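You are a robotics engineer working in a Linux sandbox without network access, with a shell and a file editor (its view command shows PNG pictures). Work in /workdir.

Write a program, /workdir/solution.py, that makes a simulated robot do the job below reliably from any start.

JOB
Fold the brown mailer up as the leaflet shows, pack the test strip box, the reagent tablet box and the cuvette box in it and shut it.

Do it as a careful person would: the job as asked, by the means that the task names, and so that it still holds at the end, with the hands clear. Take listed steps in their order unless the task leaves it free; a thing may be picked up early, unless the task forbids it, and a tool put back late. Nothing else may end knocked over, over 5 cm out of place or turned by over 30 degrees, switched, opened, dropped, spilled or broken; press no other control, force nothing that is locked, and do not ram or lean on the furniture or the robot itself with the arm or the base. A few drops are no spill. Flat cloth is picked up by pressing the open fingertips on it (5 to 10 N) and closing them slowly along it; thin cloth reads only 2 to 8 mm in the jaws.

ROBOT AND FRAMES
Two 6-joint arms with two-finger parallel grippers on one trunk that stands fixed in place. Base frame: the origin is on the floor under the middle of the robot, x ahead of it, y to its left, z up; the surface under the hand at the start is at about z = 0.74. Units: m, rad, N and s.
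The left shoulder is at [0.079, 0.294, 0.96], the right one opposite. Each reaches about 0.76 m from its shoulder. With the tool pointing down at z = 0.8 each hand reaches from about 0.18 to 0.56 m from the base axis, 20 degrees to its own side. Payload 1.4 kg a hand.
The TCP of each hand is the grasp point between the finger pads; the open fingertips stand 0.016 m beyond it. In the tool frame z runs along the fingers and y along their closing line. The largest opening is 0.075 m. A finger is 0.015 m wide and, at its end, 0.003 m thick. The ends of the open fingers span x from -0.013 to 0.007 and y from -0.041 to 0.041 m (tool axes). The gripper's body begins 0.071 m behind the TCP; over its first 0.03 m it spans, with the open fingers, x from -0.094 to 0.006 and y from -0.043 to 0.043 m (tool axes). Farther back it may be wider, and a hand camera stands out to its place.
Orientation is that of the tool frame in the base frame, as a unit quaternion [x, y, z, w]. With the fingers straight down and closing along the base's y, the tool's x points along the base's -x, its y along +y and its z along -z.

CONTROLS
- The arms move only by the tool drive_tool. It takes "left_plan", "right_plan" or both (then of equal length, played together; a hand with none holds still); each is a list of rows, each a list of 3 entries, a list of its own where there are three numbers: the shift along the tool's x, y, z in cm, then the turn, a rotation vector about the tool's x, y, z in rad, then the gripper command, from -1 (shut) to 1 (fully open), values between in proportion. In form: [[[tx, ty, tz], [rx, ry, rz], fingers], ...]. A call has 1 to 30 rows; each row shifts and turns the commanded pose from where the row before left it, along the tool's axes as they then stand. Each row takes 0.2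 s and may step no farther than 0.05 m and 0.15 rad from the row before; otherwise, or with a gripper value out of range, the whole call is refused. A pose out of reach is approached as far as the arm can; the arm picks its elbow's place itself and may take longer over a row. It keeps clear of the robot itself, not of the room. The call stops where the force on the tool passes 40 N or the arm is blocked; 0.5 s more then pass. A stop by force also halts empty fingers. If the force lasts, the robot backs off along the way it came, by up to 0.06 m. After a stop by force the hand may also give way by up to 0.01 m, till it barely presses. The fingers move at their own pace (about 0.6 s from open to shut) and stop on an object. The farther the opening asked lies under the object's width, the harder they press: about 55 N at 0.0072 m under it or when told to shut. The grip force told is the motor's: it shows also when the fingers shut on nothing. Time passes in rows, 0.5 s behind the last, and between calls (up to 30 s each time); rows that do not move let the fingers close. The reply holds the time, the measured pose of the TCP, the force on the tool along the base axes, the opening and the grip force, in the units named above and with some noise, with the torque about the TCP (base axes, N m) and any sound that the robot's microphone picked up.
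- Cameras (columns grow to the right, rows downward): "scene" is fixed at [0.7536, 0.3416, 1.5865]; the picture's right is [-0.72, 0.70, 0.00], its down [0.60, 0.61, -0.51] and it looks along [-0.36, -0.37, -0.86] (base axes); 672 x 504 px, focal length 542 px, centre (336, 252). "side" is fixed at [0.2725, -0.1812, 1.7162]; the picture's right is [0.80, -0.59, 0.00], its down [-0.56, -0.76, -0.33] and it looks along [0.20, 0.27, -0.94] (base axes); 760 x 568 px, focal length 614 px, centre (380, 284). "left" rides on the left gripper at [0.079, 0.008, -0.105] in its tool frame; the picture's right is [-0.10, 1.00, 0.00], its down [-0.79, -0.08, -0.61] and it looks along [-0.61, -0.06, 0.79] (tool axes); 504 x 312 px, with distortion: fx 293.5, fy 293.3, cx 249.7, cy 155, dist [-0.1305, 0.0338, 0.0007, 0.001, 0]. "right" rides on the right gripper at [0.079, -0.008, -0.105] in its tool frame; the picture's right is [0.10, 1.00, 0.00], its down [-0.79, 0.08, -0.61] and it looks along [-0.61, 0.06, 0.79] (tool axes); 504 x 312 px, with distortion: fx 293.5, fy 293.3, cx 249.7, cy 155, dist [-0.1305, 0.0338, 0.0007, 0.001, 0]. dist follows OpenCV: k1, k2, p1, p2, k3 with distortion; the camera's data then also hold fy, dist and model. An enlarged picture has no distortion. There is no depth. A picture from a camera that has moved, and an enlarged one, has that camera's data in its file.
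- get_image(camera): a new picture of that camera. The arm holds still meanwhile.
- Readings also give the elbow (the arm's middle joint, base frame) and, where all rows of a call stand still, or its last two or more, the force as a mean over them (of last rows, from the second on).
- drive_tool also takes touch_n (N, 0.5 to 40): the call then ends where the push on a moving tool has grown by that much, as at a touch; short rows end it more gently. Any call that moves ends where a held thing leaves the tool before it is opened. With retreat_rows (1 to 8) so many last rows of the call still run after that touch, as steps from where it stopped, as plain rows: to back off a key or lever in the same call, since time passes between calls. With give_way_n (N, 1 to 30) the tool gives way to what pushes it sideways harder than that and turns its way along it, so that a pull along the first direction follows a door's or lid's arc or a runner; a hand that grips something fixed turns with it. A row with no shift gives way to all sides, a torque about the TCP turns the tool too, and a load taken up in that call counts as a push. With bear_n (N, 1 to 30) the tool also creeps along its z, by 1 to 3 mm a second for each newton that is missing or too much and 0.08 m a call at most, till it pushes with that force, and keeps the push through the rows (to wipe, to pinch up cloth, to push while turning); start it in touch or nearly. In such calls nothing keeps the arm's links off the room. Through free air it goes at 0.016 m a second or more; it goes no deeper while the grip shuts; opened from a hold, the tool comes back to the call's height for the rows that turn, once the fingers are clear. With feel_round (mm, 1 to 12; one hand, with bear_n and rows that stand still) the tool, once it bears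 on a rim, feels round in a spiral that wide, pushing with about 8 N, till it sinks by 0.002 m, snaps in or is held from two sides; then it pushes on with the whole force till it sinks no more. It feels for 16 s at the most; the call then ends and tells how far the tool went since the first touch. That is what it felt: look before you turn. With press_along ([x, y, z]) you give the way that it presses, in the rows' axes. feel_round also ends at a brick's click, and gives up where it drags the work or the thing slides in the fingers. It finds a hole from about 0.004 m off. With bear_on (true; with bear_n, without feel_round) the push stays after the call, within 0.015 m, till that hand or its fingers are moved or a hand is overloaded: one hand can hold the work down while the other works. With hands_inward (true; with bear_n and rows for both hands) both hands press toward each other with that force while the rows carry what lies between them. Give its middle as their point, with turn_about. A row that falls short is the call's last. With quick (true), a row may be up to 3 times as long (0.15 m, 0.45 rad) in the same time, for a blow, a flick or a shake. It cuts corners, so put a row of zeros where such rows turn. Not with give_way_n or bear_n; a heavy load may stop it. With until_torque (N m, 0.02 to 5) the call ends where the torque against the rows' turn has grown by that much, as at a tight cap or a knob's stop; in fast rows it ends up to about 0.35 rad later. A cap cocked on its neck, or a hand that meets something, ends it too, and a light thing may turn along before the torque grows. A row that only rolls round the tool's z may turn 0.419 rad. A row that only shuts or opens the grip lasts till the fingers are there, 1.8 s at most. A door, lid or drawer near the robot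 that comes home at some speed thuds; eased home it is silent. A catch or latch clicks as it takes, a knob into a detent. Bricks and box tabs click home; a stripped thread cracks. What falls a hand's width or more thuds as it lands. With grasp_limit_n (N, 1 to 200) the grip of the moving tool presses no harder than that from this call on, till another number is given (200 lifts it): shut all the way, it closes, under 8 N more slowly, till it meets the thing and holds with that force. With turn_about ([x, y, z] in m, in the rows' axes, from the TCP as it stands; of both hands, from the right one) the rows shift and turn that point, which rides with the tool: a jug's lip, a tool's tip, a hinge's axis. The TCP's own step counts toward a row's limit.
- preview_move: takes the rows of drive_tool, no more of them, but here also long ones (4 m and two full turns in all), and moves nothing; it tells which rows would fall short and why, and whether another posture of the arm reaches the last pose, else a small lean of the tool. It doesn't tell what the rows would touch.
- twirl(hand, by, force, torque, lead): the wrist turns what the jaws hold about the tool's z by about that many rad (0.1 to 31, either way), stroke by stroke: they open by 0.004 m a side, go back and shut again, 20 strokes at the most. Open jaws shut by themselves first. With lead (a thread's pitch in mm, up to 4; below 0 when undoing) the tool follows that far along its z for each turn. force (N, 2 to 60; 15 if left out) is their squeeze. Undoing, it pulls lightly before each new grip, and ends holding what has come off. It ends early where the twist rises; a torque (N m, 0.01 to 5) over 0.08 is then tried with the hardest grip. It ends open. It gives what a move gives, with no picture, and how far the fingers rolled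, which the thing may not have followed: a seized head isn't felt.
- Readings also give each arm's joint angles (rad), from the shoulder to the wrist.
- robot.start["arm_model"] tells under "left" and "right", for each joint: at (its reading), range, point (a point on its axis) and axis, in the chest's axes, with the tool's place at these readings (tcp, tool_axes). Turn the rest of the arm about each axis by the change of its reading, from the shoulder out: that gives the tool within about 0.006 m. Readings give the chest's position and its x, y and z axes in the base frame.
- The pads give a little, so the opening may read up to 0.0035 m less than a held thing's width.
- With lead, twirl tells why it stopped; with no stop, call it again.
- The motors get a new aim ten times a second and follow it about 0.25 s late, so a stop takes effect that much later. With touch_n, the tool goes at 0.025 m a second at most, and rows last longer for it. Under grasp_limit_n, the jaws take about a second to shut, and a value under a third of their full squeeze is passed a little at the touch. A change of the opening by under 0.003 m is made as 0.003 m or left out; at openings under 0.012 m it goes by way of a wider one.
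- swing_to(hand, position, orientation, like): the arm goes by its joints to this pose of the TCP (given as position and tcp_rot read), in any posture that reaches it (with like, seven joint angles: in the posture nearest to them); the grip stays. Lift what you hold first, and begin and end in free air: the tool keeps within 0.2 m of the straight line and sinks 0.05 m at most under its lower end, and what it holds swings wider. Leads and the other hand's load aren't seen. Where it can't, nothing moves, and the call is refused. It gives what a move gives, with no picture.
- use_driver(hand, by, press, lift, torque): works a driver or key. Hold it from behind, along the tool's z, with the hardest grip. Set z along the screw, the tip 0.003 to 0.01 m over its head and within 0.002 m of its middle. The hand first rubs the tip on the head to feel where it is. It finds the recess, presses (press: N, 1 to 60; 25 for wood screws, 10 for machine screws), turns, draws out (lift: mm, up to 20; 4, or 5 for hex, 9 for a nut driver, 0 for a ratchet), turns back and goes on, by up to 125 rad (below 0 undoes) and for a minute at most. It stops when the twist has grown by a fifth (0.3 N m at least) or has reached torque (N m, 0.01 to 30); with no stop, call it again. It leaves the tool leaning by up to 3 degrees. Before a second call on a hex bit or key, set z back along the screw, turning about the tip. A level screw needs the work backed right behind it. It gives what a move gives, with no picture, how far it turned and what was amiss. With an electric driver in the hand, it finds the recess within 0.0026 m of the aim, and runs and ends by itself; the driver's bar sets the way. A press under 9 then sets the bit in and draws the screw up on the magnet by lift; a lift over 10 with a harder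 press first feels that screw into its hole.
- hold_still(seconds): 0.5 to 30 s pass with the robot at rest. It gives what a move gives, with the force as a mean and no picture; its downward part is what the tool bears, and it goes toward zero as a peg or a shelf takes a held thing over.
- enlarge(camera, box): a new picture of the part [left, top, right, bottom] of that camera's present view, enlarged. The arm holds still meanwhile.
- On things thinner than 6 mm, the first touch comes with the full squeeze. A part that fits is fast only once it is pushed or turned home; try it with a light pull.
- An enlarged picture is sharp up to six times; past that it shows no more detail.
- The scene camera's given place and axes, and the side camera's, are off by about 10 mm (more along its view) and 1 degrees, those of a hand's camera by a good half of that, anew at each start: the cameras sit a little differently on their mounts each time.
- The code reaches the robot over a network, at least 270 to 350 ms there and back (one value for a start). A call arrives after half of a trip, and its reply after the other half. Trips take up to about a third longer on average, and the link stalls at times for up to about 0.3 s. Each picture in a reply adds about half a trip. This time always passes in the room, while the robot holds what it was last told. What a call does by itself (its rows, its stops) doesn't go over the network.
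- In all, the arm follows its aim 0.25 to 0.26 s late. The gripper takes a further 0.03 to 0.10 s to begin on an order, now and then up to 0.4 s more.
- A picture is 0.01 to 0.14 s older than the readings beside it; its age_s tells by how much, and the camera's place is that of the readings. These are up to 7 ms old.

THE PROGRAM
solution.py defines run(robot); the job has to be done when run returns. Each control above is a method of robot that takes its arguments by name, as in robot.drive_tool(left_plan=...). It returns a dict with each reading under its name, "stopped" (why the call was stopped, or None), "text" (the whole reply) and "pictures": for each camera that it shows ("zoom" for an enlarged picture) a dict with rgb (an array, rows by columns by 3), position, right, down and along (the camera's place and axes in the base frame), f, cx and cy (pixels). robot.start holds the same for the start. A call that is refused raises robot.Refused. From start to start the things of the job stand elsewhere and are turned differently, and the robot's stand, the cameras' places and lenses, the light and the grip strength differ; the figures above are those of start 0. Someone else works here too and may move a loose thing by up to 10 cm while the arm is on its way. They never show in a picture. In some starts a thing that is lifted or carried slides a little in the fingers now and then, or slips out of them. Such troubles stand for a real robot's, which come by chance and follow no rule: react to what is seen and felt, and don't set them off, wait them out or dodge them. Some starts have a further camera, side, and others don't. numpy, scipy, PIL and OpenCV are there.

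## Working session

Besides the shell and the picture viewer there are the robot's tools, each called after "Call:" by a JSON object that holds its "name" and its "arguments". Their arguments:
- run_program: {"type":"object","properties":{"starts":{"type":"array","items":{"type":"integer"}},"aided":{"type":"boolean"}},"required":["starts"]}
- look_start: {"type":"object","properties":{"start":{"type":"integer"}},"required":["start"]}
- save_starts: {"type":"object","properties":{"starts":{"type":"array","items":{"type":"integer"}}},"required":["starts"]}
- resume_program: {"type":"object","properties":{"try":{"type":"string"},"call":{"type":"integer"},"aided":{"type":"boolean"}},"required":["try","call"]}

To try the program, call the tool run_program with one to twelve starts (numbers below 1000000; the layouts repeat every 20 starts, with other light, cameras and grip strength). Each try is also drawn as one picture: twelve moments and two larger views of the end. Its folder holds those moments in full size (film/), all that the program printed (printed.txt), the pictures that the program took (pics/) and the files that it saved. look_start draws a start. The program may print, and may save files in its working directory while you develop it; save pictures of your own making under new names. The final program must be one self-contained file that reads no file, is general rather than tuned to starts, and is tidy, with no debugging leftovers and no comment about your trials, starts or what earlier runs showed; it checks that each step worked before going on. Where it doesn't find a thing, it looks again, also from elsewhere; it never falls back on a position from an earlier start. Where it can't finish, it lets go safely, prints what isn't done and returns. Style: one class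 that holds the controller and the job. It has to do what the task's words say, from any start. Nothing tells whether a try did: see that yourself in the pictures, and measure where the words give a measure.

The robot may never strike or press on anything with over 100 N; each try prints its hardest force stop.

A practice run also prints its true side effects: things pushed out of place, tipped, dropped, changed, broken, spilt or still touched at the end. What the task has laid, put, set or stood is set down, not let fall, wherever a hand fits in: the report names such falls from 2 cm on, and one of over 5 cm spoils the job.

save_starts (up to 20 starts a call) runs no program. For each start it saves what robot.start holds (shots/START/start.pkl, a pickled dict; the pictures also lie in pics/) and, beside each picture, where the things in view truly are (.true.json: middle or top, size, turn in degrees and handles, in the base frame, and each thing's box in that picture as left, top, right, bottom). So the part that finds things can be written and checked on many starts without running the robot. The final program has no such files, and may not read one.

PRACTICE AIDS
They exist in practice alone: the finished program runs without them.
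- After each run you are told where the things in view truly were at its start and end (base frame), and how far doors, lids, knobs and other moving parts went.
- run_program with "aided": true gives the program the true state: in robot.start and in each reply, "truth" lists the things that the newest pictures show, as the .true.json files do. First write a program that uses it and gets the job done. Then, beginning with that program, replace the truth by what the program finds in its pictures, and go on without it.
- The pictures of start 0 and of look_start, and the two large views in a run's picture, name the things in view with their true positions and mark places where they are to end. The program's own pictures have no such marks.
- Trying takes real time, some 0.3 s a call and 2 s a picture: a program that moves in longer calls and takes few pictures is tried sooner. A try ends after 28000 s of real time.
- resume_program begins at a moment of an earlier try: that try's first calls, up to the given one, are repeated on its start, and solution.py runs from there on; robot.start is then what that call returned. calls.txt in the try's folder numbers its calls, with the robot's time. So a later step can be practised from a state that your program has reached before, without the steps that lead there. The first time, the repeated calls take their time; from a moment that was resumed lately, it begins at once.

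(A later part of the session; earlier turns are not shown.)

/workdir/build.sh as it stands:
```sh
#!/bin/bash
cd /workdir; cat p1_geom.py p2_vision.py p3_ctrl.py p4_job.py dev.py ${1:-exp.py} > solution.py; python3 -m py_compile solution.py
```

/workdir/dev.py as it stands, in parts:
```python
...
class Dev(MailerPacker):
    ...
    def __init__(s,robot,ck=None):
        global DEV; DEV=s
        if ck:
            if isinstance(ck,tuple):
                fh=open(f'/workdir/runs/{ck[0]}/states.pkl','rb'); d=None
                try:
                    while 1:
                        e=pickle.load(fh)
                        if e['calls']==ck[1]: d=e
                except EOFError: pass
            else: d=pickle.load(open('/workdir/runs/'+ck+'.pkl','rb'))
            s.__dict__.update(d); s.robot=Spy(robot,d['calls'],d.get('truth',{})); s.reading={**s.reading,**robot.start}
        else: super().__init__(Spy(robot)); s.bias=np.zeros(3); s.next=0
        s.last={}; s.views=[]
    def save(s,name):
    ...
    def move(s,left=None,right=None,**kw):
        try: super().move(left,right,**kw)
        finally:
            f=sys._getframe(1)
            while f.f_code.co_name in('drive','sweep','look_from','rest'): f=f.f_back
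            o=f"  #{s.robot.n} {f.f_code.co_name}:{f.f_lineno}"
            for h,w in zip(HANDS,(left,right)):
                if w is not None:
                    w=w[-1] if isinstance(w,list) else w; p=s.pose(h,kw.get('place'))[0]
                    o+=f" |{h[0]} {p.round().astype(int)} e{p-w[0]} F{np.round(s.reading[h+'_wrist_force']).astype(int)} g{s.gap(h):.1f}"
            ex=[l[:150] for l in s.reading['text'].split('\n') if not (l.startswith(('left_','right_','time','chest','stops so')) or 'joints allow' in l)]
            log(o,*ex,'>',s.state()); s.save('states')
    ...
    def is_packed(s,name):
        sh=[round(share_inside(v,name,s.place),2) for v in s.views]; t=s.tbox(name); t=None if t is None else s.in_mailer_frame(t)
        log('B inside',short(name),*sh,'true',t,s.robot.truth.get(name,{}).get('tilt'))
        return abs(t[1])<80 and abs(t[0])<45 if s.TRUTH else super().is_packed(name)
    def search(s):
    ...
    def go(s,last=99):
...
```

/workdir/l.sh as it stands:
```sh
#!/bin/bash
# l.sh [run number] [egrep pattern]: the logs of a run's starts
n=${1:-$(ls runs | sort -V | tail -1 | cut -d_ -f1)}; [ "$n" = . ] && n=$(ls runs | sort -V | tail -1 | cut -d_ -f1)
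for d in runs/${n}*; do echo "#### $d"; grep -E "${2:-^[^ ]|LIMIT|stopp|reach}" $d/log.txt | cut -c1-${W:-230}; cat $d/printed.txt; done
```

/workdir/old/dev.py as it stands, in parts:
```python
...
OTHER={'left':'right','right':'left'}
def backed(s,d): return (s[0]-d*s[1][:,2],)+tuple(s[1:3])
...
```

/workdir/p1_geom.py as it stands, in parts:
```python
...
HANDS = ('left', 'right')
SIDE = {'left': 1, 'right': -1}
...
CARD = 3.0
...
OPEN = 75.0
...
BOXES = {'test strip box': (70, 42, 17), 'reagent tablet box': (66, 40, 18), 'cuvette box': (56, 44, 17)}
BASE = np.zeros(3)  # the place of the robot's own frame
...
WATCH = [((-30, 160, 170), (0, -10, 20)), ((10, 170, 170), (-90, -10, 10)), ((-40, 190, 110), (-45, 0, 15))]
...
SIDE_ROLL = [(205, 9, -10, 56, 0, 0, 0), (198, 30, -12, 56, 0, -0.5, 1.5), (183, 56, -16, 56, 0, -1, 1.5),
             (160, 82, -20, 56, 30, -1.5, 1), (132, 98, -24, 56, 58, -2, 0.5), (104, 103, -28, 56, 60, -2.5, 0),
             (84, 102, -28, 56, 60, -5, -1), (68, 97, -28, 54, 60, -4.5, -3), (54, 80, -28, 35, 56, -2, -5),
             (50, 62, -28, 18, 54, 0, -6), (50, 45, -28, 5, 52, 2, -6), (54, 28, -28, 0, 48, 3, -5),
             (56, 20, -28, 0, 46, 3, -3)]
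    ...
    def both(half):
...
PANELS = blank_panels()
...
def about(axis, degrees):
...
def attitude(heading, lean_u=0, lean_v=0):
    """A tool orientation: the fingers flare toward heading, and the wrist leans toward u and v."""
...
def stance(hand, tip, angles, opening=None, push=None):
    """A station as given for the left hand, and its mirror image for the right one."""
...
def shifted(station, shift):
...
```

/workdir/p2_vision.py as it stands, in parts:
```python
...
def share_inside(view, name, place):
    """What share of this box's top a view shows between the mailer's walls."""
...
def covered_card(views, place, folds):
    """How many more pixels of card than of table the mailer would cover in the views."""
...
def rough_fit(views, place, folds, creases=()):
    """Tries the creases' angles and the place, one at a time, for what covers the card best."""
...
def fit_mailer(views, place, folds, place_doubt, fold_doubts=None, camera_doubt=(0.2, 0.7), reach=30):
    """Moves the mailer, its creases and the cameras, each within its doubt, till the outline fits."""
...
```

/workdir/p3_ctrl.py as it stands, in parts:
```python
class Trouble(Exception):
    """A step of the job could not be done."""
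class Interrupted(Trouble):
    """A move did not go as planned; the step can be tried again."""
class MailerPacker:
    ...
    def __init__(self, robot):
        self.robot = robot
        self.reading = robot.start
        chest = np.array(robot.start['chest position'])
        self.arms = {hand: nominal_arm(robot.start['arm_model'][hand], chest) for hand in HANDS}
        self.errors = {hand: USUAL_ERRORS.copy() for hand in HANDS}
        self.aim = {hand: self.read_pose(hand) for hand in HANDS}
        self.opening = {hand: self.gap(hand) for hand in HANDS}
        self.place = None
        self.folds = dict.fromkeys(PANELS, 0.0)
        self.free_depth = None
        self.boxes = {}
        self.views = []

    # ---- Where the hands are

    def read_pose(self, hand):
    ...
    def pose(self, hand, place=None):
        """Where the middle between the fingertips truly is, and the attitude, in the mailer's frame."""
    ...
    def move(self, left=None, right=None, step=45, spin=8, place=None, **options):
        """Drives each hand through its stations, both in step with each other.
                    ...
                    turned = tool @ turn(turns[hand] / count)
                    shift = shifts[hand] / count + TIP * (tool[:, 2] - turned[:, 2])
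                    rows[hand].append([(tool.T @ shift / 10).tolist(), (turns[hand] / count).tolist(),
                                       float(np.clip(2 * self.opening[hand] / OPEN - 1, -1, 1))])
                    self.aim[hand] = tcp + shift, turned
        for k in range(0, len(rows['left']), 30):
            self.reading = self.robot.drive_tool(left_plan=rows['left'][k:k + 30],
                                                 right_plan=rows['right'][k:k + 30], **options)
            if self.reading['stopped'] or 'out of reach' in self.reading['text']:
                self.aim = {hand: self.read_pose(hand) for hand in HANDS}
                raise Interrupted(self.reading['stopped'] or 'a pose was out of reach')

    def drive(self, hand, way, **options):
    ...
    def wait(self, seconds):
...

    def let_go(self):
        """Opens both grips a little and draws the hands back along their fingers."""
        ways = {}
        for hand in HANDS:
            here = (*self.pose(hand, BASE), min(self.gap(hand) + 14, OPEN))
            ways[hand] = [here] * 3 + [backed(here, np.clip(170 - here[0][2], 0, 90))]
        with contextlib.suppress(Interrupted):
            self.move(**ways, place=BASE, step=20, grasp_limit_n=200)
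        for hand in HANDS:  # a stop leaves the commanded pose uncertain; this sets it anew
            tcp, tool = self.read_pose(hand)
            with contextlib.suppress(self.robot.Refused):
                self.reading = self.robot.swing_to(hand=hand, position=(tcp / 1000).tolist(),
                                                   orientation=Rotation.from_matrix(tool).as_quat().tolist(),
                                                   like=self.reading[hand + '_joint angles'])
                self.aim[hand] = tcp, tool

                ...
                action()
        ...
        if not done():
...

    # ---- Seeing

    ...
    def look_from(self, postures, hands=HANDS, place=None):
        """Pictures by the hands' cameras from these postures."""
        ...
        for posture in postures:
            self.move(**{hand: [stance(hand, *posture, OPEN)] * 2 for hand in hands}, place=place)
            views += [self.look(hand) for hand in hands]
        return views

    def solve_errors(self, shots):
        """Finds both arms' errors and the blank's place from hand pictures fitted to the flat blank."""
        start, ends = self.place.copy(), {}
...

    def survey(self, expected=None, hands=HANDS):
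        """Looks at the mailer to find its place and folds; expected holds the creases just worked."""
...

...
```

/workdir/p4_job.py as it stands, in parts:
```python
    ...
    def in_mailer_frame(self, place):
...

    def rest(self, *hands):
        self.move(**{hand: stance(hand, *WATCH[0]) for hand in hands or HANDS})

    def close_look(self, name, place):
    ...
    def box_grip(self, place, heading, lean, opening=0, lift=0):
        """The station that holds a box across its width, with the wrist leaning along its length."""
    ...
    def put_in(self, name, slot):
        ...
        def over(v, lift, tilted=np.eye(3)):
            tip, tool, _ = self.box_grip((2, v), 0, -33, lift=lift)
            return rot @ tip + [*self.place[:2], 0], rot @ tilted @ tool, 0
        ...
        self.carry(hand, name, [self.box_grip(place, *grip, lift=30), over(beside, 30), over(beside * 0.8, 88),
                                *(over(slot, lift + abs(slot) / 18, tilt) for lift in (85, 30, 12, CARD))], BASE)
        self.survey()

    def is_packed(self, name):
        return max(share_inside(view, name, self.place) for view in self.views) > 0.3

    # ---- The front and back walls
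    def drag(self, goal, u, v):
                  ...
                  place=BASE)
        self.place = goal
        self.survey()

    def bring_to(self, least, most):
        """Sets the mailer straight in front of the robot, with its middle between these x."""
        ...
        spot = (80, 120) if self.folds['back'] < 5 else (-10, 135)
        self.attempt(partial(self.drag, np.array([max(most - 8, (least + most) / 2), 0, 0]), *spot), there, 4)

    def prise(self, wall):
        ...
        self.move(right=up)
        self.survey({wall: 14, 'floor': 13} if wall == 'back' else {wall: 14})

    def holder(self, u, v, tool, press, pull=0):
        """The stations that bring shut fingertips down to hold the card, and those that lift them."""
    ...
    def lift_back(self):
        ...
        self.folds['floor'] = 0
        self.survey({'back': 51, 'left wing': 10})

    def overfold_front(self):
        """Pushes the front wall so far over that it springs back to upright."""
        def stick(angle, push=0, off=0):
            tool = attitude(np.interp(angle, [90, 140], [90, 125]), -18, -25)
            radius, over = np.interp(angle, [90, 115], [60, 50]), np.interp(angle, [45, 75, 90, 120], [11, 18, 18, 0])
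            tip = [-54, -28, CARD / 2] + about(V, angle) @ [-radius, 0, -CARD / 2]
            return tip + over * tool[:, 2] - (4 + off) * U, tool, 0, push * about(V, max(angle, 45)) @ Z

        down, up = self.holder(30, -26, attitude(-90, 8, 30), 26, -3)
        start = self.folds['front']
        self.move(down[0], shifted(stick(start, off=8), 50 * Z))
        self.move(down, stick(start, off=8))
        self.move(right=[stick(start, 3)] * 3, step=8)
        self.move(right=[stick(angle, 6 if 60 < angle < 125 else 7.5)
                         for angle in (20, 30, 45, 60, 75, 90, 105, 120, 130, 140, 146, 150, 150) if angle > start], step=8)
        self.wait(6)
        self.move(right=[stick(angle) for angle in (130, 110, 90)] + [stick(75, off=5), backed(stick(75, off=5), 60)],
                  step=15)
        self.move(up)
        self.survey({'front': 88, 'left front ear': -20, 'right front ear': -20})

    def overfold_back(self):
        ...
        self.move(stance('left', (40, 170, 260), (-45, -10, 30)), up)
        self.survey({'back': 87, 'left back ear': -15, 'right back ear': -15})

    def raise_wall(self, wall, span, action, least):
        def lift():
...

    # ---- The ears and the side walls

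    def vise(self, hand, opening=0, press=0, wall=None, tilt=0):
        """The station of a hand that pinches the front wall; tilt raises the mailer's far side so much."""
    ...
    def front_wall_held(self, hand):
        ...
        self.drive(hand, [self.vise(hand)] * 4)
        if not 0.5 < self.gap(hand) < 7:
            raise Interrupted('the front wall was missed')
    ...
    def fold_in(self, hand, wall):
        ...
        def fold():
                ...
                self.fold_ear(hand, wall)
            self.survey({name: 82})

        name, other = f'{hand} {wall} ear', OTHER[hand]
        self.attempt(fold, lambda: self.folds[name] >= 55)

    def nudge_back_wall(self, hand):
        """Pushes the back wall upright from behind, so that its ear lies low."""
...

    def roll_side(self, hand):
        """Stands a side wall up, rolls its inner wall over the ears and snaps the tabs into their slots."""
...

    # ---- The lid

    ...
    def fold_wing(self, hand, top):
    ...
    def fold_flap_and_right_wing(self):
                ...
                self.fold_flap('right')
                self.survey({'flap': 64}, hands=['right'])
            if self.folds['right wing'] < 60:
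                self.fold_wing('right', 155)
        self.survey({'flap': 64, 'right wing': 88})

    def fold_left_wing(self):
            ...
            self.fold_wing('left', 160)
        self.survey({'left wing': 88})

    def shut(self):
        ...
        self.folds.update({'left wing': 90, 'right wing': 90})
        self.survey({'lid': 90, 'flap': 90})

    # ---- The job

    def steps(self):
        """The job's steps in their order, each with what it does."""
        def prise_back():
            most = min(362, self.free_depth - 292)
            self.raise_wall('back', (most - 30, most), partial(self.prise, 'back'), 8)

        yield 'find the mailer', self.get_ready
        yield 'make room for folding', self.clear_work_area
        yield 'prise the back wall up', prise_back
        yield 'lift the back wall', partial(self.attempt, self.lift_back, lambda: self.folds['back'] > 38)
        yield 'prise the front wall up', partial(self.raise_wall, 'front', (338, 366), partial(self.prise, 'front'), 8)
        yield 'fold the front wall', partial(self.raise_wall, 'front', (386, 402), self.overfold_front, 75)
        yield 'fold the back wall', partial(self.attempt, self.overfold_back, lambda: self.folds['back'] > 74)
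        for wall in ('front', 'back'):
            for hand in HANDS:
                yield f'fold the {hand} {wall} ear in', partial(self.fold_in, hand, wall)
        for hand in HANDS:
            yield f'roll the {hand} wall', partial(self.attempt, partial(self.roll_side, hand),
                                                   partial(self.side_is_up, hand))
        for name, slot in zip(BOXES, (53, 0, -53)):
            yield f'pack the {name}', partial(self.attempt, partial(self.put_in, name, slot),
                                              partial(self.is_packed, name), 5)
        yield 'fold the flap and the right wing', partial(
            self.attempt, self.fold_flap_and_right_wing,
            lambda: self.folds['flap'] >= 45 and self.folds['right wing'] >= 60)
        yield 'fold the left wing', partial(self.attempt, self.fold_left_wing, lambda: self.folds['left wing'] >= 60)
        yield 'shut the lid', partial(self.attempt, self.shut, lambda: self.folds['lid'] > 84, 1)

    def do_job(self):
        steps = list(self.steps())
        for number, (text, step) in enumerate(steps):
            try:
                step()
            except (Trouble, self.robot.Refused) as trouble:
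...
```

View /workdir/v/s.png

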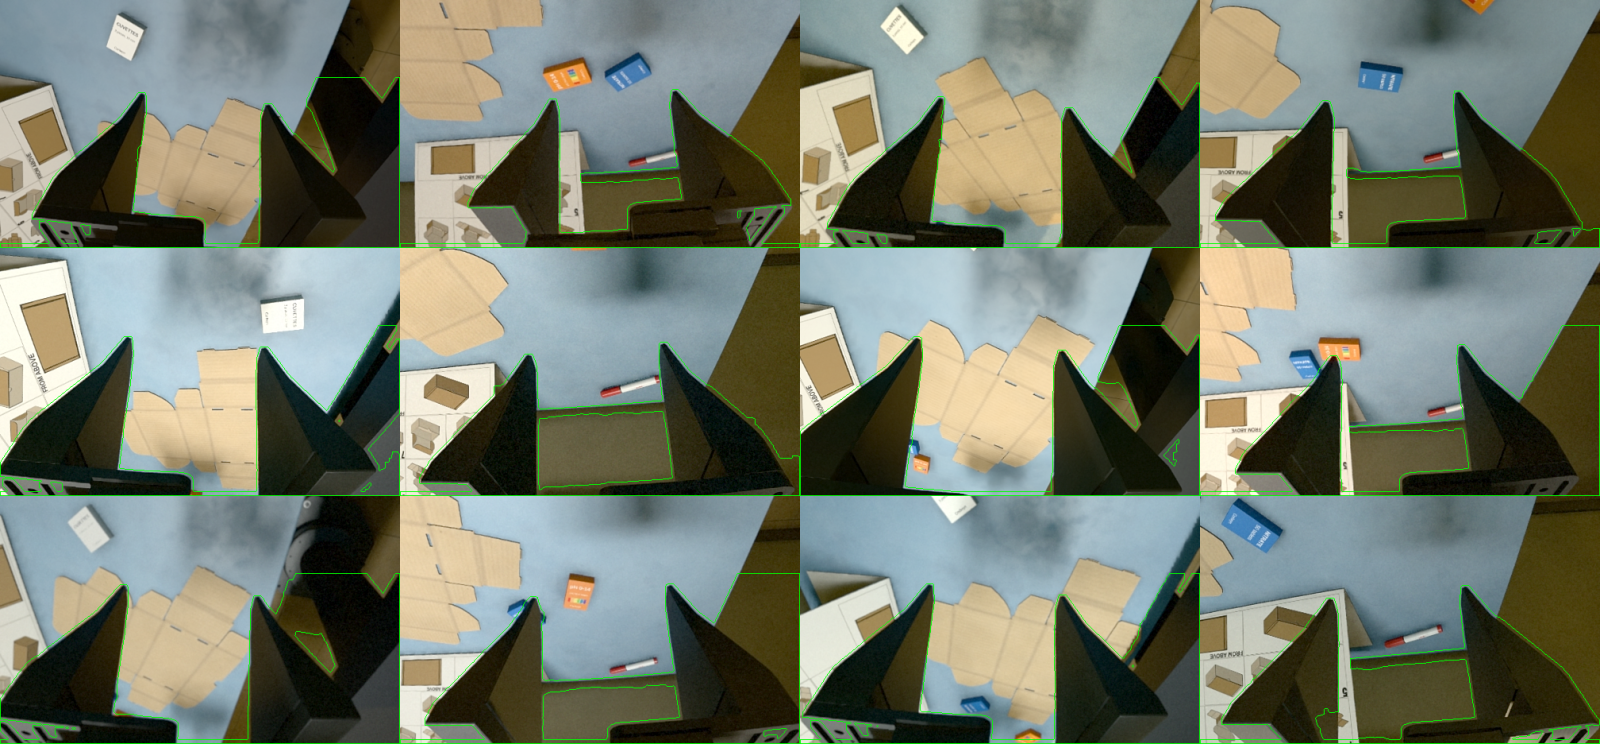

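```bash
cd /workdir && python3 - <<'E'
p=open('p3_ctrl.py').read()
def sub(p,a,b,new):
    i=p.index(a); j=p.index(b,i) if b else len(p); return p[:i]+new+p[j:]
def rep(p,a,b):
    assert a in p,a
    return p.replace(a,b)
p=sub(p,"    def let_go(self):","    # ---- Seeing",'''    def settle(self, hand):
        """Sets the commanded pose anew where the hand stands; a stop leaves it uncertain."""
        tcp, tool = self.read_pose(hand)
        with contextlib.suppress(self.robot.Refused):
            self.reading = self.robot.swing_to(hand=hand, position=(tcp / 1000).tolist(),
                                               orientation=Rotation.from_matrix(tool).as_quat().tolist(),
                                               like=self.reading[hand + '_joint angles'])
            self.aim[hand] = tcp, tool

    def pinches_card(self, hand):
        return 0.5 < self.gap(hand) < 7

    def let_go(self):
        """Opens the grips and draws the hands back along their fingers, one that steadies the card last."""
        for hand in sorted(HANDS, key=self.pinches_card):
            gap = self.gap(hand)
            here = (*self.pose(hand, BASE), 26 if self.pinches_card(hand) else 0 if gap < 1 else max(gap + 8, 56))
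            with contextlib.suppress(Interrupted):
                self.drive(hand, [here] * 4 + [backed(here, np.clip(170 - here[0][2], 0, 100))], place=BASE,
                           step=20, grasp_limit_n=200)
            self.settle(hand)

    def attempt(self, action, done, *outcomes, tries=3):
        """Repeats an action till a look shows its result. outcomes are the folds that it may leave."""
        reason = 'it did not take'
        for _ in range(tries):
            if done():
                return
            try:
                action()
            except Interrupted as trouble:
                reason = str(trouble)
                self.let_go()
            self.survey(*outcomes)
        if not done():
            raise Trouble(reason)

''')
p=rep(p,'''            if self.reading['stopped'] or 'out of''','''            self.clicks += self.reading['text'].count('click')
            if self.reading['stopped'] or 'out of''')
p=rep(p,"        self.views = []\n","        self.views = []\n        self.clicks = 0\n")
p=rep(p,'''            self.move(**{hand: [stance(hand, *posture, OPEN)] * 2 for hand in hands}, place=place)
''','''            try:
                self.move(**{hand: [stance(hand, *posture, OPEN)] * 2 for hand in hands}, place=place)
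            except Interrupted:
                for hand in hands:
                    self.settle(hand)
''')
p=sub(p,"    def survey(self",None,'''    def viewpoint(self):
        return np.clip(self.place, [300, -30, -10], [430, 30, 10])

    def survey(self, *outcomes, hands=HANDS):
        """Looks at the mailer to find its place and folds, which are as before or near one of the outcomes."""
        self.views = self.look_from(WATCH, hands, self.viewpoint())
        self.estimate(self.views, outcomes)

    def estimate(self, views, outcomes):
        creases = [name for name in PANELS if any(name in outcome for outcome in outcomes)]
        place, folds = max((rough_fit(views, self.place, {**self.folds, **outcome}, creases)
                            for outcome in (*outcomes, {})), key=lambda state: covered_card(views, *state))
        doubts = {name: 2 for name in ('front', 'back', 'lid')} | {name: 8 for name in creases}
        fit = fit_mailer(views, place, folds, [5, 5, 2], doubts, reach=10)
        if not fit:
            raise Trouble('the mailer is not where it was')
        self.place, self.folds = fit['place'], fit['folds']
''')
open('p3_ctrl.py','w').write(p)

p=open('p4_job.py').read()
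p=rep(p,"""    def rest(self, *hands):
        self.move(**{hand: stance(hand, *WATCH[0]) for hand in hands or HANDS})
""","""    def rest(self):
        self.move(**{hand: stance(hand, *WATCH[0]) for hand in HANDS}, place=self.viewpoint())
""")
p=rep(p,"self.box_grip((2, v), 0, -33","self.box_grip((4, v), 0, -33")
p=rep(p,"""CARD))], BASE)
        self.survey()
""","""CARD))], BASE)
""")
p=rep(p,"""        return max(share_inside(view, name, self.place) for view in self.views) > 0.3
""","""        u, v, _ = self.in_mailer_frame(self.boxes[name])
        return abs(u) < 60 and abs(v) < 130 and max(share_inside(view, name, self.place) for view in self.views) > 0.35
""")
p=rep(p,"""        self.place = goal
        self.survey()
""","""        self.place = goal
""")
p=rep(p,"*spot), there, 4)","*spot), there, tries=4)")
p=rep(p,"""        self.survey({wall: 14, 'floor': 13} if wall == 'back' else {wall: 14})
""","")
p=rep(p,"""        self.survey({'back': 51, 'left wing': 10})
""","")
p=rep(p,"""        self.survey({'front': 88, 'left front ear': -20, 'right front ear': -20})
""","")
p=rep(p,"""        self.survey({'back': 87, 'left back ear': -15, 'right back ear': -15})
""","")
p=sub(p,"    def overfold_front(self):","        self.wait(6)",'''    def overfold_front(self):
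        """Pushes the front wall so far over that it springs back to upright."""
        def stick(angle, push=0, off=0, over=10):
            tool = attitude(np.interp(angle, [90, 140], [90, 125]), -18, -25)
            radius, over = np.interp(angle, [90, 115], [60, 50]), np.interp(angle, [90, 120], [over, 0])
            tip = [-54, -28, CARD / 2] + about(V, angle) @ [-radius, 0, -CARD / 2]
            return tip + over * tool[:, 2] - (4 + off) * U, tool, 0, push * about(V, max(angle, 45)) @ Z

        down, up = self.holder(30, -26, attitude(-90, 8, 30), 26, -3)
        start = self.folds['front']
        self.move(down[0], shifted(stick(start, off=8), 50 * Z))
        self.move(down, stick(start, off=8))
        self.move(right=[stick(start, 3)] * 3, step=8)
        self.move(right=[stick(angle, 7.5) for angle in (20, 30, 45, 60, 72) if angle > start], step=8)
        for push in (7.5, 9.5, 11.5):  # the finger may go deeper only once the wall is steep
            if self.pose('right')[0][0] < -82:
                self.move(right=[stick(72, push, over=9)] * 2)
        self.move(right=[stick(angle, 6 if angle < 125 else 7.5, over=18)
                         for angle in (78, 90, 105, 120, 130, 140, 146, 150, 150)], step=8)
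''')
p=sub(p,"    def raise_wall(self","    # ---- The ears",'''    def raise_wall(self, wall, span, action, least, outcome, tries=3):
        """Sets the mailer within this span of x and works on a wall till it stands at least so steep."""
        def lift():
            self.bring_to(*span)
            action()
        self.attempt(lift, lambda: self.folds[wall] > least, outcome, tries=tries)

''')
p=rep(p,"if not 0.5 < self.gap(hand) < 7:","if not self.pinches_card(hand):")
p=rep(p,"""            self.survey({name: 82})
""","")
p=rep(p,"self.folds[name] >= 55)","self.folds[name] >= 55, {name: 86})")
p=sub(p,"    def roll_side(self","    # ---- The lid",'''    def astride(self, hand, v, z, opening=0, press=0, lean=0):
        return stance(hand, (-6, v, z), (0, -28, lean), opening, -press * Z)

    def roll_over(self, hand):
        """Stands a side wall up and rolls its inner wall over the ears, ending astride of both."""
        k, other, way = SIDE[hand], OTHER[hand], []
        for v, z, lean_u, lean_v, opening, push_v, push_z in SIDE_ROLL:
            tool = about(U, -k * lean_v) @ attitude(0, lean_u, 0)
            way.append(([-6, k * v, z] + k * tool[:, 1] * opening / 2, tool, opening, [0, k * push_v, push_z]))
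        if not self.side_is_up(other):
            self.nudge_back_wall(hand)
        if self.folds[hand + ' outer'] < 15:
            self.move(**{hand: [shifted(way[0], [0, k * 45, 62]), shifted(way[0], [0, k * 45, 2])],
                         other: [self.vise(other, wall=90), self.vise(other, wall=92, tilt=40)]})
        else:
            self.drive(hand, [shifted(way[0], [0, k * 45, 62]), shifted(way[0], [0, k * 45, 2])])
        self.drive(hand, way[0])
        self.drive(other, [self.vise(other, wall=90), self.vise(other, wall=91, press=15)], step=5)
        self.drive(hand, way[1:6], step=15)
        for part in (way[6:8], way[8:10], way[10:12], way[12:]):
            self.drive(hand, part, step=10)

    def snap_in(self, hand):
        """Squeezes the inner wall against the outer one, then draws it down till its tabs click home."""
        astride = partial(self.astride, hand)
        self.drive(hand, [astride(86, 22, 32)] * 2)
        for squeeze, lean in ((18, 0), (22, 3), (26, 6), (31, 8), (37, 10), (45, 10)):
            self.drive(hand, [astride(93, 23, lean=lean)] * 6, grasp_limit_n=squeeze)
            if self.gap(hand) < 11:
                break
        else:
            raise Interrupted('the inner wall would not go in')
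        for z, press in ((22, 10), (20, 16), (17, 20), (14, 22), (11, 22)):
            if self.clicks < 2:
                self.drive(hand, [astride(94, z, 0, press)] * 2)
        self.drive(hand, [astride(94, self.pose(hand)[0][2] + 2)] * 2)
        self.drive(hand, [astride(94, 14, 20)] * 2, grasp_limit_n=200)
        self.drive(hand, backed(astride(95, 10, 22), 100))

    def side_is_up(self, hand):
        return self.folds[hand + ' outer'] > 75 and self.folds[hand + ' inner'] > 60

    def fold_side(self, hand):
        def fold():
            with self.front_wall_held(OTHER[hand]):
                self.survey(hands=[hand])
                if self.side_is_up(hand):
                    self.drive(hand, [backed(self.astride(hand, 90, 22, 36), distance) for distance in (90, 0)])
                else:
                    self.clicks = 0
                    self.roll_over(hand)
                self.snap_in(hand)
            self.folds.update({f'{hand} back ear': 90, f'{hand} front ear': 90, 'back': 90})

        self.clicks = 0
        creases = [f'{hand} {part}' for part in ('outer', 'top', 'inner')]
        self.attempt(fold, lambda: self.side_is_up(hand) and self.clicks > 0,
                     *(dict(zip(creases, angles)) for angles in ((90, 80, 99), (51, 52, 48))))

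''')
p=rep(p,"""                self.survey({'flap': 64}, hands=['right'])
            if self.folds['right wing'] < 60:
                self.fold_wing('right', 155)
        self.survey({'flap': 64, 'right wing': 88})
""","""                self.survey({'flap': 64}, hands=['right'])
            if self.folds['right wing'] < 60:
                self.fold_wing('right', 155)
""")
p=rep(p,"""        self.survey({'left wing': 88})
""","")
p=rep(p,"""        self.survey({'lid': 90, 'flap': 90})
""","")
p=sub(p,"    def steps(self):","    def do_job",'''    def steps(self):
        """The job's steps in their order, each with what it does."""
        def prise_back():
            most = min(362, self.free_depth - 292)
            self.raise_wall('back', (most - 30, most), partial(self.prise, 'back'), 8, {'back': 14, 'floor': 13}, 5)

        def until(action, least, outcome):
            return partial(self.attempt, action, lambda: all(self.folds[name] > least[name] for name in least), outcome)

        yield 'find the mailer', self.get_ready
        yield 'make room for folding', self.clear_work_area
        yield 'prise the back wall up', prise_back
        yield 'lift the back wall', until(self.lift_back, {'back': 38}, {'back': 51, 'left wing': 10})
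        yield 'prise the front wall up', partial(self.raise_wall, 'front', (338, 366), partial(self.prise, 'front'),
                                                 8, {'front': 14}, 5)
        yield 'fold the front wall', partial(self.raise_wall, 'front', (386, 402), self.overfold_front, 75,
                                             {'front': 88, 'left front ear': -12, 'right front ear': -12})
        yield 'fold the back wall', until(self.overfold_back, {'back': 74},
                                          {'back': 87, 'front': 72, 'left back ear': -12, 'right back ear': -12})
        for wall in ('front', 'back'):
            for hand in HANDS:
                yield f'fold the {hand} {wall} ear in', partial(self.fold_in, hand, wall)
        for hand in HANDS:
            yield f'roll the {hand} wall', partial(self.fold_side, hand)
        for name, slot in zip(BOXES, (53, 0, -53)):
            yield f'pack the {name}', partial(self.attempt, partial(self.put_in, name, slot),
                                              partial(self.is_packed, name), tries=5)
        yield 'fold the flap and the right wing', until(self.fold_flap_and_right_wing, {'flap': 45, 'right wing': 60},
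                                                        {'flap': 64, 'right wing': 88})
        yield 'fold the left wing', until(self.fold_left_wing, {'left wing': 60}, {'left wing': 88})
        yield 'shut the lid', until(self.shut, {'lid': 82}, {'lid': 90, 'flap': 90})

''')
open('p4_job.py','w').write(p)
p=open('dev.py').read()
p=rep(p,"s.last={}; s.views=[]","s.last={}; s.views=[]; s.__dict__.setdefault('clicks',0)")
p=rep(p,"return abs(t[1])<80 and abs(t[0])<45 if s.TRUTH else super().is_packed(name)","return super().is_packed(name)")
p=rep(p,"sh=[round(share_inside(v,name,s.place),2)","sh=[round(float(share_inside(v,name,s.place)),2)")
p=rep(p,"ex=[l[:150] for","ex=[l[:90] for")
open('dev.py','w').write(p)
E
cat > exp.py <<'E'
def run(robot):
    s=Dev(robot,('066_start2',299)); s.DUMP=True
    try: s.snap_in('left')
    except Interrupted: s.let_go()
    s.drive('right', [s.vise('right', wall=88), s.vise('right',30,wall=87), s.vise('right',30,wall=87), backed(s.vise('right',30,wall=87), 80)])
    s.folds.update({'left back ear':90,'left front ear':90,'back':90})
    s.survey({'left outer':90,'left top':80,'left inner':99},{'left outer':51,'left top':52,'left inner':48})
    # right side: fail on purpose once, then recover
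    real=s.snap_in
    def bad(hand):
        s.snap_in=real
        s.drive(hand, [s.astride(hand,86, 22, 32)] * 2)
        s.drive(hand, [s.astride(hand,93, 23)] * 6, grasp_limit_n=14)
        raise Interrupted('on purpose')
    s.snap_in=bad
    _save=s.save
    Dev.save=lambda s,n:None
    s.next=12; s.go()
E
./build.sh
```

```text
(no output)
```

Call:
{"name": "resume_program", "arguments": {"try": "066_start2", "call": 299, "aided": true}}

```text
start 2: the program crashed; ended at 620 s after 12 calls; force stops 2, the hardest at 40 N; side effects: none; picture: runs/068_start2/film.png
truly, at the start (base frame, m): brown mailer middle [0.39, 0.005, 0.741], turned -73.0 degrees; test strip box middle [0.538, 0.283, 0.748], turned 91.0 degrees; brown mailer inside top [0.394, 0.006, 0.743], turned -73.0 degrees; reagent tablet box middle [0.669, 0.327, 0.749], turned -153.0 degrees; cuvette box middle [0.362, -0.331, 0.748], turned -63.0 degrees; brown mailer front wall middle [0.31, -0.02, 0.741], turned to -0.0 degrees (shut 90.0, open 0.0); brown mailer right front ear middle [0.346, -0.133, 0.741], turned to -0.0 degrees (shut 90.0, open 0.0); brown mailer left front ear middle [0.276, 0.094, 0.741], turned to -0.0 degrees (shut 90.0, open 0.0); brown mailer right outer wall middle [0.429, -0.118, 0.741], turned to -0.0 degrees (shut 90.0, open 0.0); brown mailer right wall top middle [0.439, -0.151, 0.741], turned to 0.0 degrees (shut 90.0, open 0.0); brown mailer left outer wall middle [0.352, 0.128, 0.741], turned to -0.0 degrees (shut 90.0, open 0.0); brown mailer right inner wall middle [0.448, -0.183, 0.741], turned to 0.0 degrees (shut 90.0, open 0.0); brown mailer back wall middle [0.471, 0.03, 0.741], turned to -0.0 degrees (shut 90.0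, open 0.0); brown mailer left wall top middle [0.342, 0.16, 0.741], turned to 0.0 degrees (shut 90.0, open 0.0); brown mailer right back ear middle [0.505, -0.084, 0.741], turned to 0.0 degrees (shut 90.0, open 0.0); brown mailer left inner wall middle [0.332, 0.192, 0.741], turned to 0.0 degrees (shut 90.0, open 0.0)
truly, at the end (base frame, m): brown mailer middle [0.387, 0.006, 0.741], turned -87.0 degrees; test strip box middle [0.373, 0.435, 0.748], turned 91.0 degrees; brown mailer inside top [0.391, 0.006, 0.743], turned -87.0 degrees; reagent tablet box middle [0.485, 0.433, 0.749], turned 91.0 degrees; cuvette box middle [0.382, -0.428, 0.748], turned -91.0 degrees; brown mailer right front ear middle [0.358, -0.095, 0.773], turned to 80.3 degrees (shut 90.0, open 0.0); brown mailer left inner wall middle [0.382, 0.111, 0.802], turned to 62.2 degrees (shut 90.0, open 0.0); brown mailer right back ear middle [0.424, -0.089, 0.772], turned to 86.0 degrees (shut 90.0, open 0.0); brown mailer right outer wall middle [0.393, -0.123, 0.742], turned to 0.6 degrees (shut 90.0, open 0.0); brown mailer front wall middle [0.33, 0.003, 0.772], turned to 83.5 degrees (shut 90.0, open 0.0); brown mailer left front ear middle [0.349, 0.099, 0.773], turned to 89.0 degrees (shut 90.0, open 0.0); brown mailer left wall top middle [0.38, 0.142, 0.792], turned to 54.4 degrees (shut 90.0, open 0.0); brown mailer right wall top middle [0.395, -0.157, 0.742], turned to 0.7 degrees (shut 90.0, open 0.0); brown mailer right lid wing middle [0.451, -0.101, 0.855], turned to 0.6 degrees (shut 90.0, open 0.0); brown mailer left lid wing middle [0.437, 0.118, 0.855], turned to 7.9 degrees (shut 90.0, open 0.0); brown mailer left outer wall middle [0.381, 0.123, 0.765], turned to 50.8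 degrees (shut 90.0, open 0.0)
truly, parts that move: brown mailer front wall turns from 90 (shut) to 0 (open) degrees: -0 at the start, -0.2 to 146.2 on the way, 83.5 at the end; brown mailer right front ear turns from 90 (shut) to 0 (open) degrees: -0 at the start, -27.3 to 149.8 on the way, 80.3 at the end; brown mailer left front ear turns from 90 (shut) to 0 (open) degrees: -0 at the start, -27.3 to 156.5 on the way, 89 at the end; brown mailer right outer wall turns from 90 (shut) to 0 (open) degrees: -0 at the start, -0.1 to 3.2 on the way, 0.6 at the end; brown mailer right wall top turns from 90 (shut) to 0 (open) degrees: 0 at the start, 0 to 0.8 on the way, 0.7 at the end; brown mailer left outer wall turns from 90 (shut) to 0 (open) degrees: -0 at the start, -0.1 to 90.4 on the way, 50.8 at the end; brown mailer right inner wall turns from 90 (shut) to 0 (open) degrees: 0 at the start, -0.1 to 0 on the way, 0 at the end; brown mailer back wall turns from 90 (shut) to 0 (open) degrees: -0 at the start, -0 to 148.3 on the way, 85.9 at the end
Traceback (most recent call last):
  File "solution.py", line 1477, in run
    s.drive('right', [s.vise('right', wall=88), s.vise('right',30,wall=87), s.vise('right',30,wall=87), backed(s.vise('right',30,wall=87), 80)])
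    ~~~~~~~^^^^^^^^^^^^^^^^^^^^^^^^^^^^^^^^^^^^^^^^^^^^^^^^^^^^^^^^^^^^^^^^^^^^^^^^^^^^^^^^^^^^^^^^^^^^^^^^^^^^^^^^^^^^^^^^^^^^^^^^^^^^^^^^^^^^^
  File "solution.py", line 632, in drive
    self.move(**{hand: way}, **options)
    ~~~~~~~~~^^^^^^^^^^^^^^^^^^^^^^^^^^
  File "solution.py", line 1426, in move
    try: super().move(left,right,**kw)
         ~~~~~~~~~~~~^^^^^^^^^^^^^^^^^
  File "solution.py", line 629, in move
    raise Interrupted(self.reading['stopped'] or 'a pose was out of reach')
<run_path>.Interrupted: stopped in row 4 (right hand): the force on the tool passed its limit at 40 N (the readings are from after the stop); the commanded pose is now the measured one
```

```bash
cd /workdir && ls && W=260 ./l.sh 068 . | tail -60
```

```text
__pycache__
boxds.py
build.sh
cal1.py
cal2.py
cal3.py
cal4.py
cal5.py
cal6.py
dev.py
exp.py
g.py
geo.py
k.py
l.sh
l2.sh
lib0.py
log.sh
montage.py
mos.py
mos2.py
off.py
old
p1_geom.py
p2_vision.py
p3_ctrl.py
p4_job.py
pics
reach.py
rect.py
rect2.py
runs
shots
show.sh
solution.py
st.py
start0
t.py
t1.py
t2.py
top.py
v
vis.py
#### runs/068_start2
  #300 snap_in:1203 |l [-11  82  22] e[-5.5 -3.9 -0.2] F[ 1 -2  0] g32.3 > front=90 rfe=88 lfe=89 lo=89 back=86 lt=97 rbe=86 li=54 lbe=89 lw=8 lid=4 V=-3
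  #301 snap_in:1205 |l [-10  87  23] e[-4.5 -6.3  0.2] F[-2  2 -1] g21.8 > lt=95 li=67
  #302 snap_in:1205 |l [-10  89  24] e[-4.1 -3.9  1. ] F[-2  1  1] g16.6 > lt=81 li=88
  #303 snap_in:1205 |l [-10  90  24] e[-3.8 -2.8  1.3] F[-2  0  0] g12.8 > lt=72 li=102 U=2
  #304 snap_in:1205 |l [-10  92  24] e[-3.5 -1.4  1.4] F[-1 -6  3] g12.2 > lt=69 li=107
  #305 snap_in:1205 |l [-9 92 25] e[-2.8 -1.2  1.6] F[ 1 -8  2] g13.1 > lt=67
  #306 snap_in:1205 |l [-9 92 25] e[-2.7 -0.8  2. ] F[ 0 -6  1] g12.8 > V=-1
X let_go Interrupted('the inner wall would not go in')
  #307 let_go:684 |l [327 106 113] e[-1.6 -2.3  1.2] F[ 1  2 -2] g56.3 > lo=51 lt=54 li=62
  #309 let_go:684 |r [ 339 -121  113] e[-0.4 -2.4 -0.3] F[-3  0 -1] g26.6 > rfe=80 lbe=84
  #311 run:1477 |r [-55 -82  63] e[  3.8  23.5 -34.7] F[ 1  1 -1] g0.0 stopped in row 4 (right hand): the force on the tool passed its limit at 40 N (the reading > front=84 U=-0
Traceback (most recent call last):
  File "solution.py", line 1477, in run
    s.drive('right', [s.vise('right', wall=88), s.vise('right',30,wall=87), s.vise('right',30,wall=87), backed(s.vise('right',30,wall=87), 80)])
    ~~~~~~~^^^^^^^^^^^^^^^^^^^^^^^^^^^^^^^^^^^^^^^^^^^^^^^^^^^^^^^^^^^^^^^^^^^^^^^^^^^^^^^^^^^^^^^^^^^^^^^^^^^^^^^^^^^^^^^^^^^^^^^^^^^^^^^^^^^^^
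  File "solution.py", line 632, in drive
    self.move(**{hand: way}, **options)
    ~~~~~~~~~^^^^^^^^^^^^^^^^^^^^^^^^^^
  File "solution.py", line 1426, in move
    try: super().move(left,right,**kw)
         ~~~~~~~~~~~~^^^^^^^^^^^^^^^^^
  File "solution.py", line 629, in move
    raise Interrupted(self.reading['stopped'] or 'a pose was out of reach')
<run_path>.Interrupted: stopped in row 4 (right hand): the force on the tool passed its limit at 40 N (the readings are from after the stop); the commanded pose is now the measured one
```

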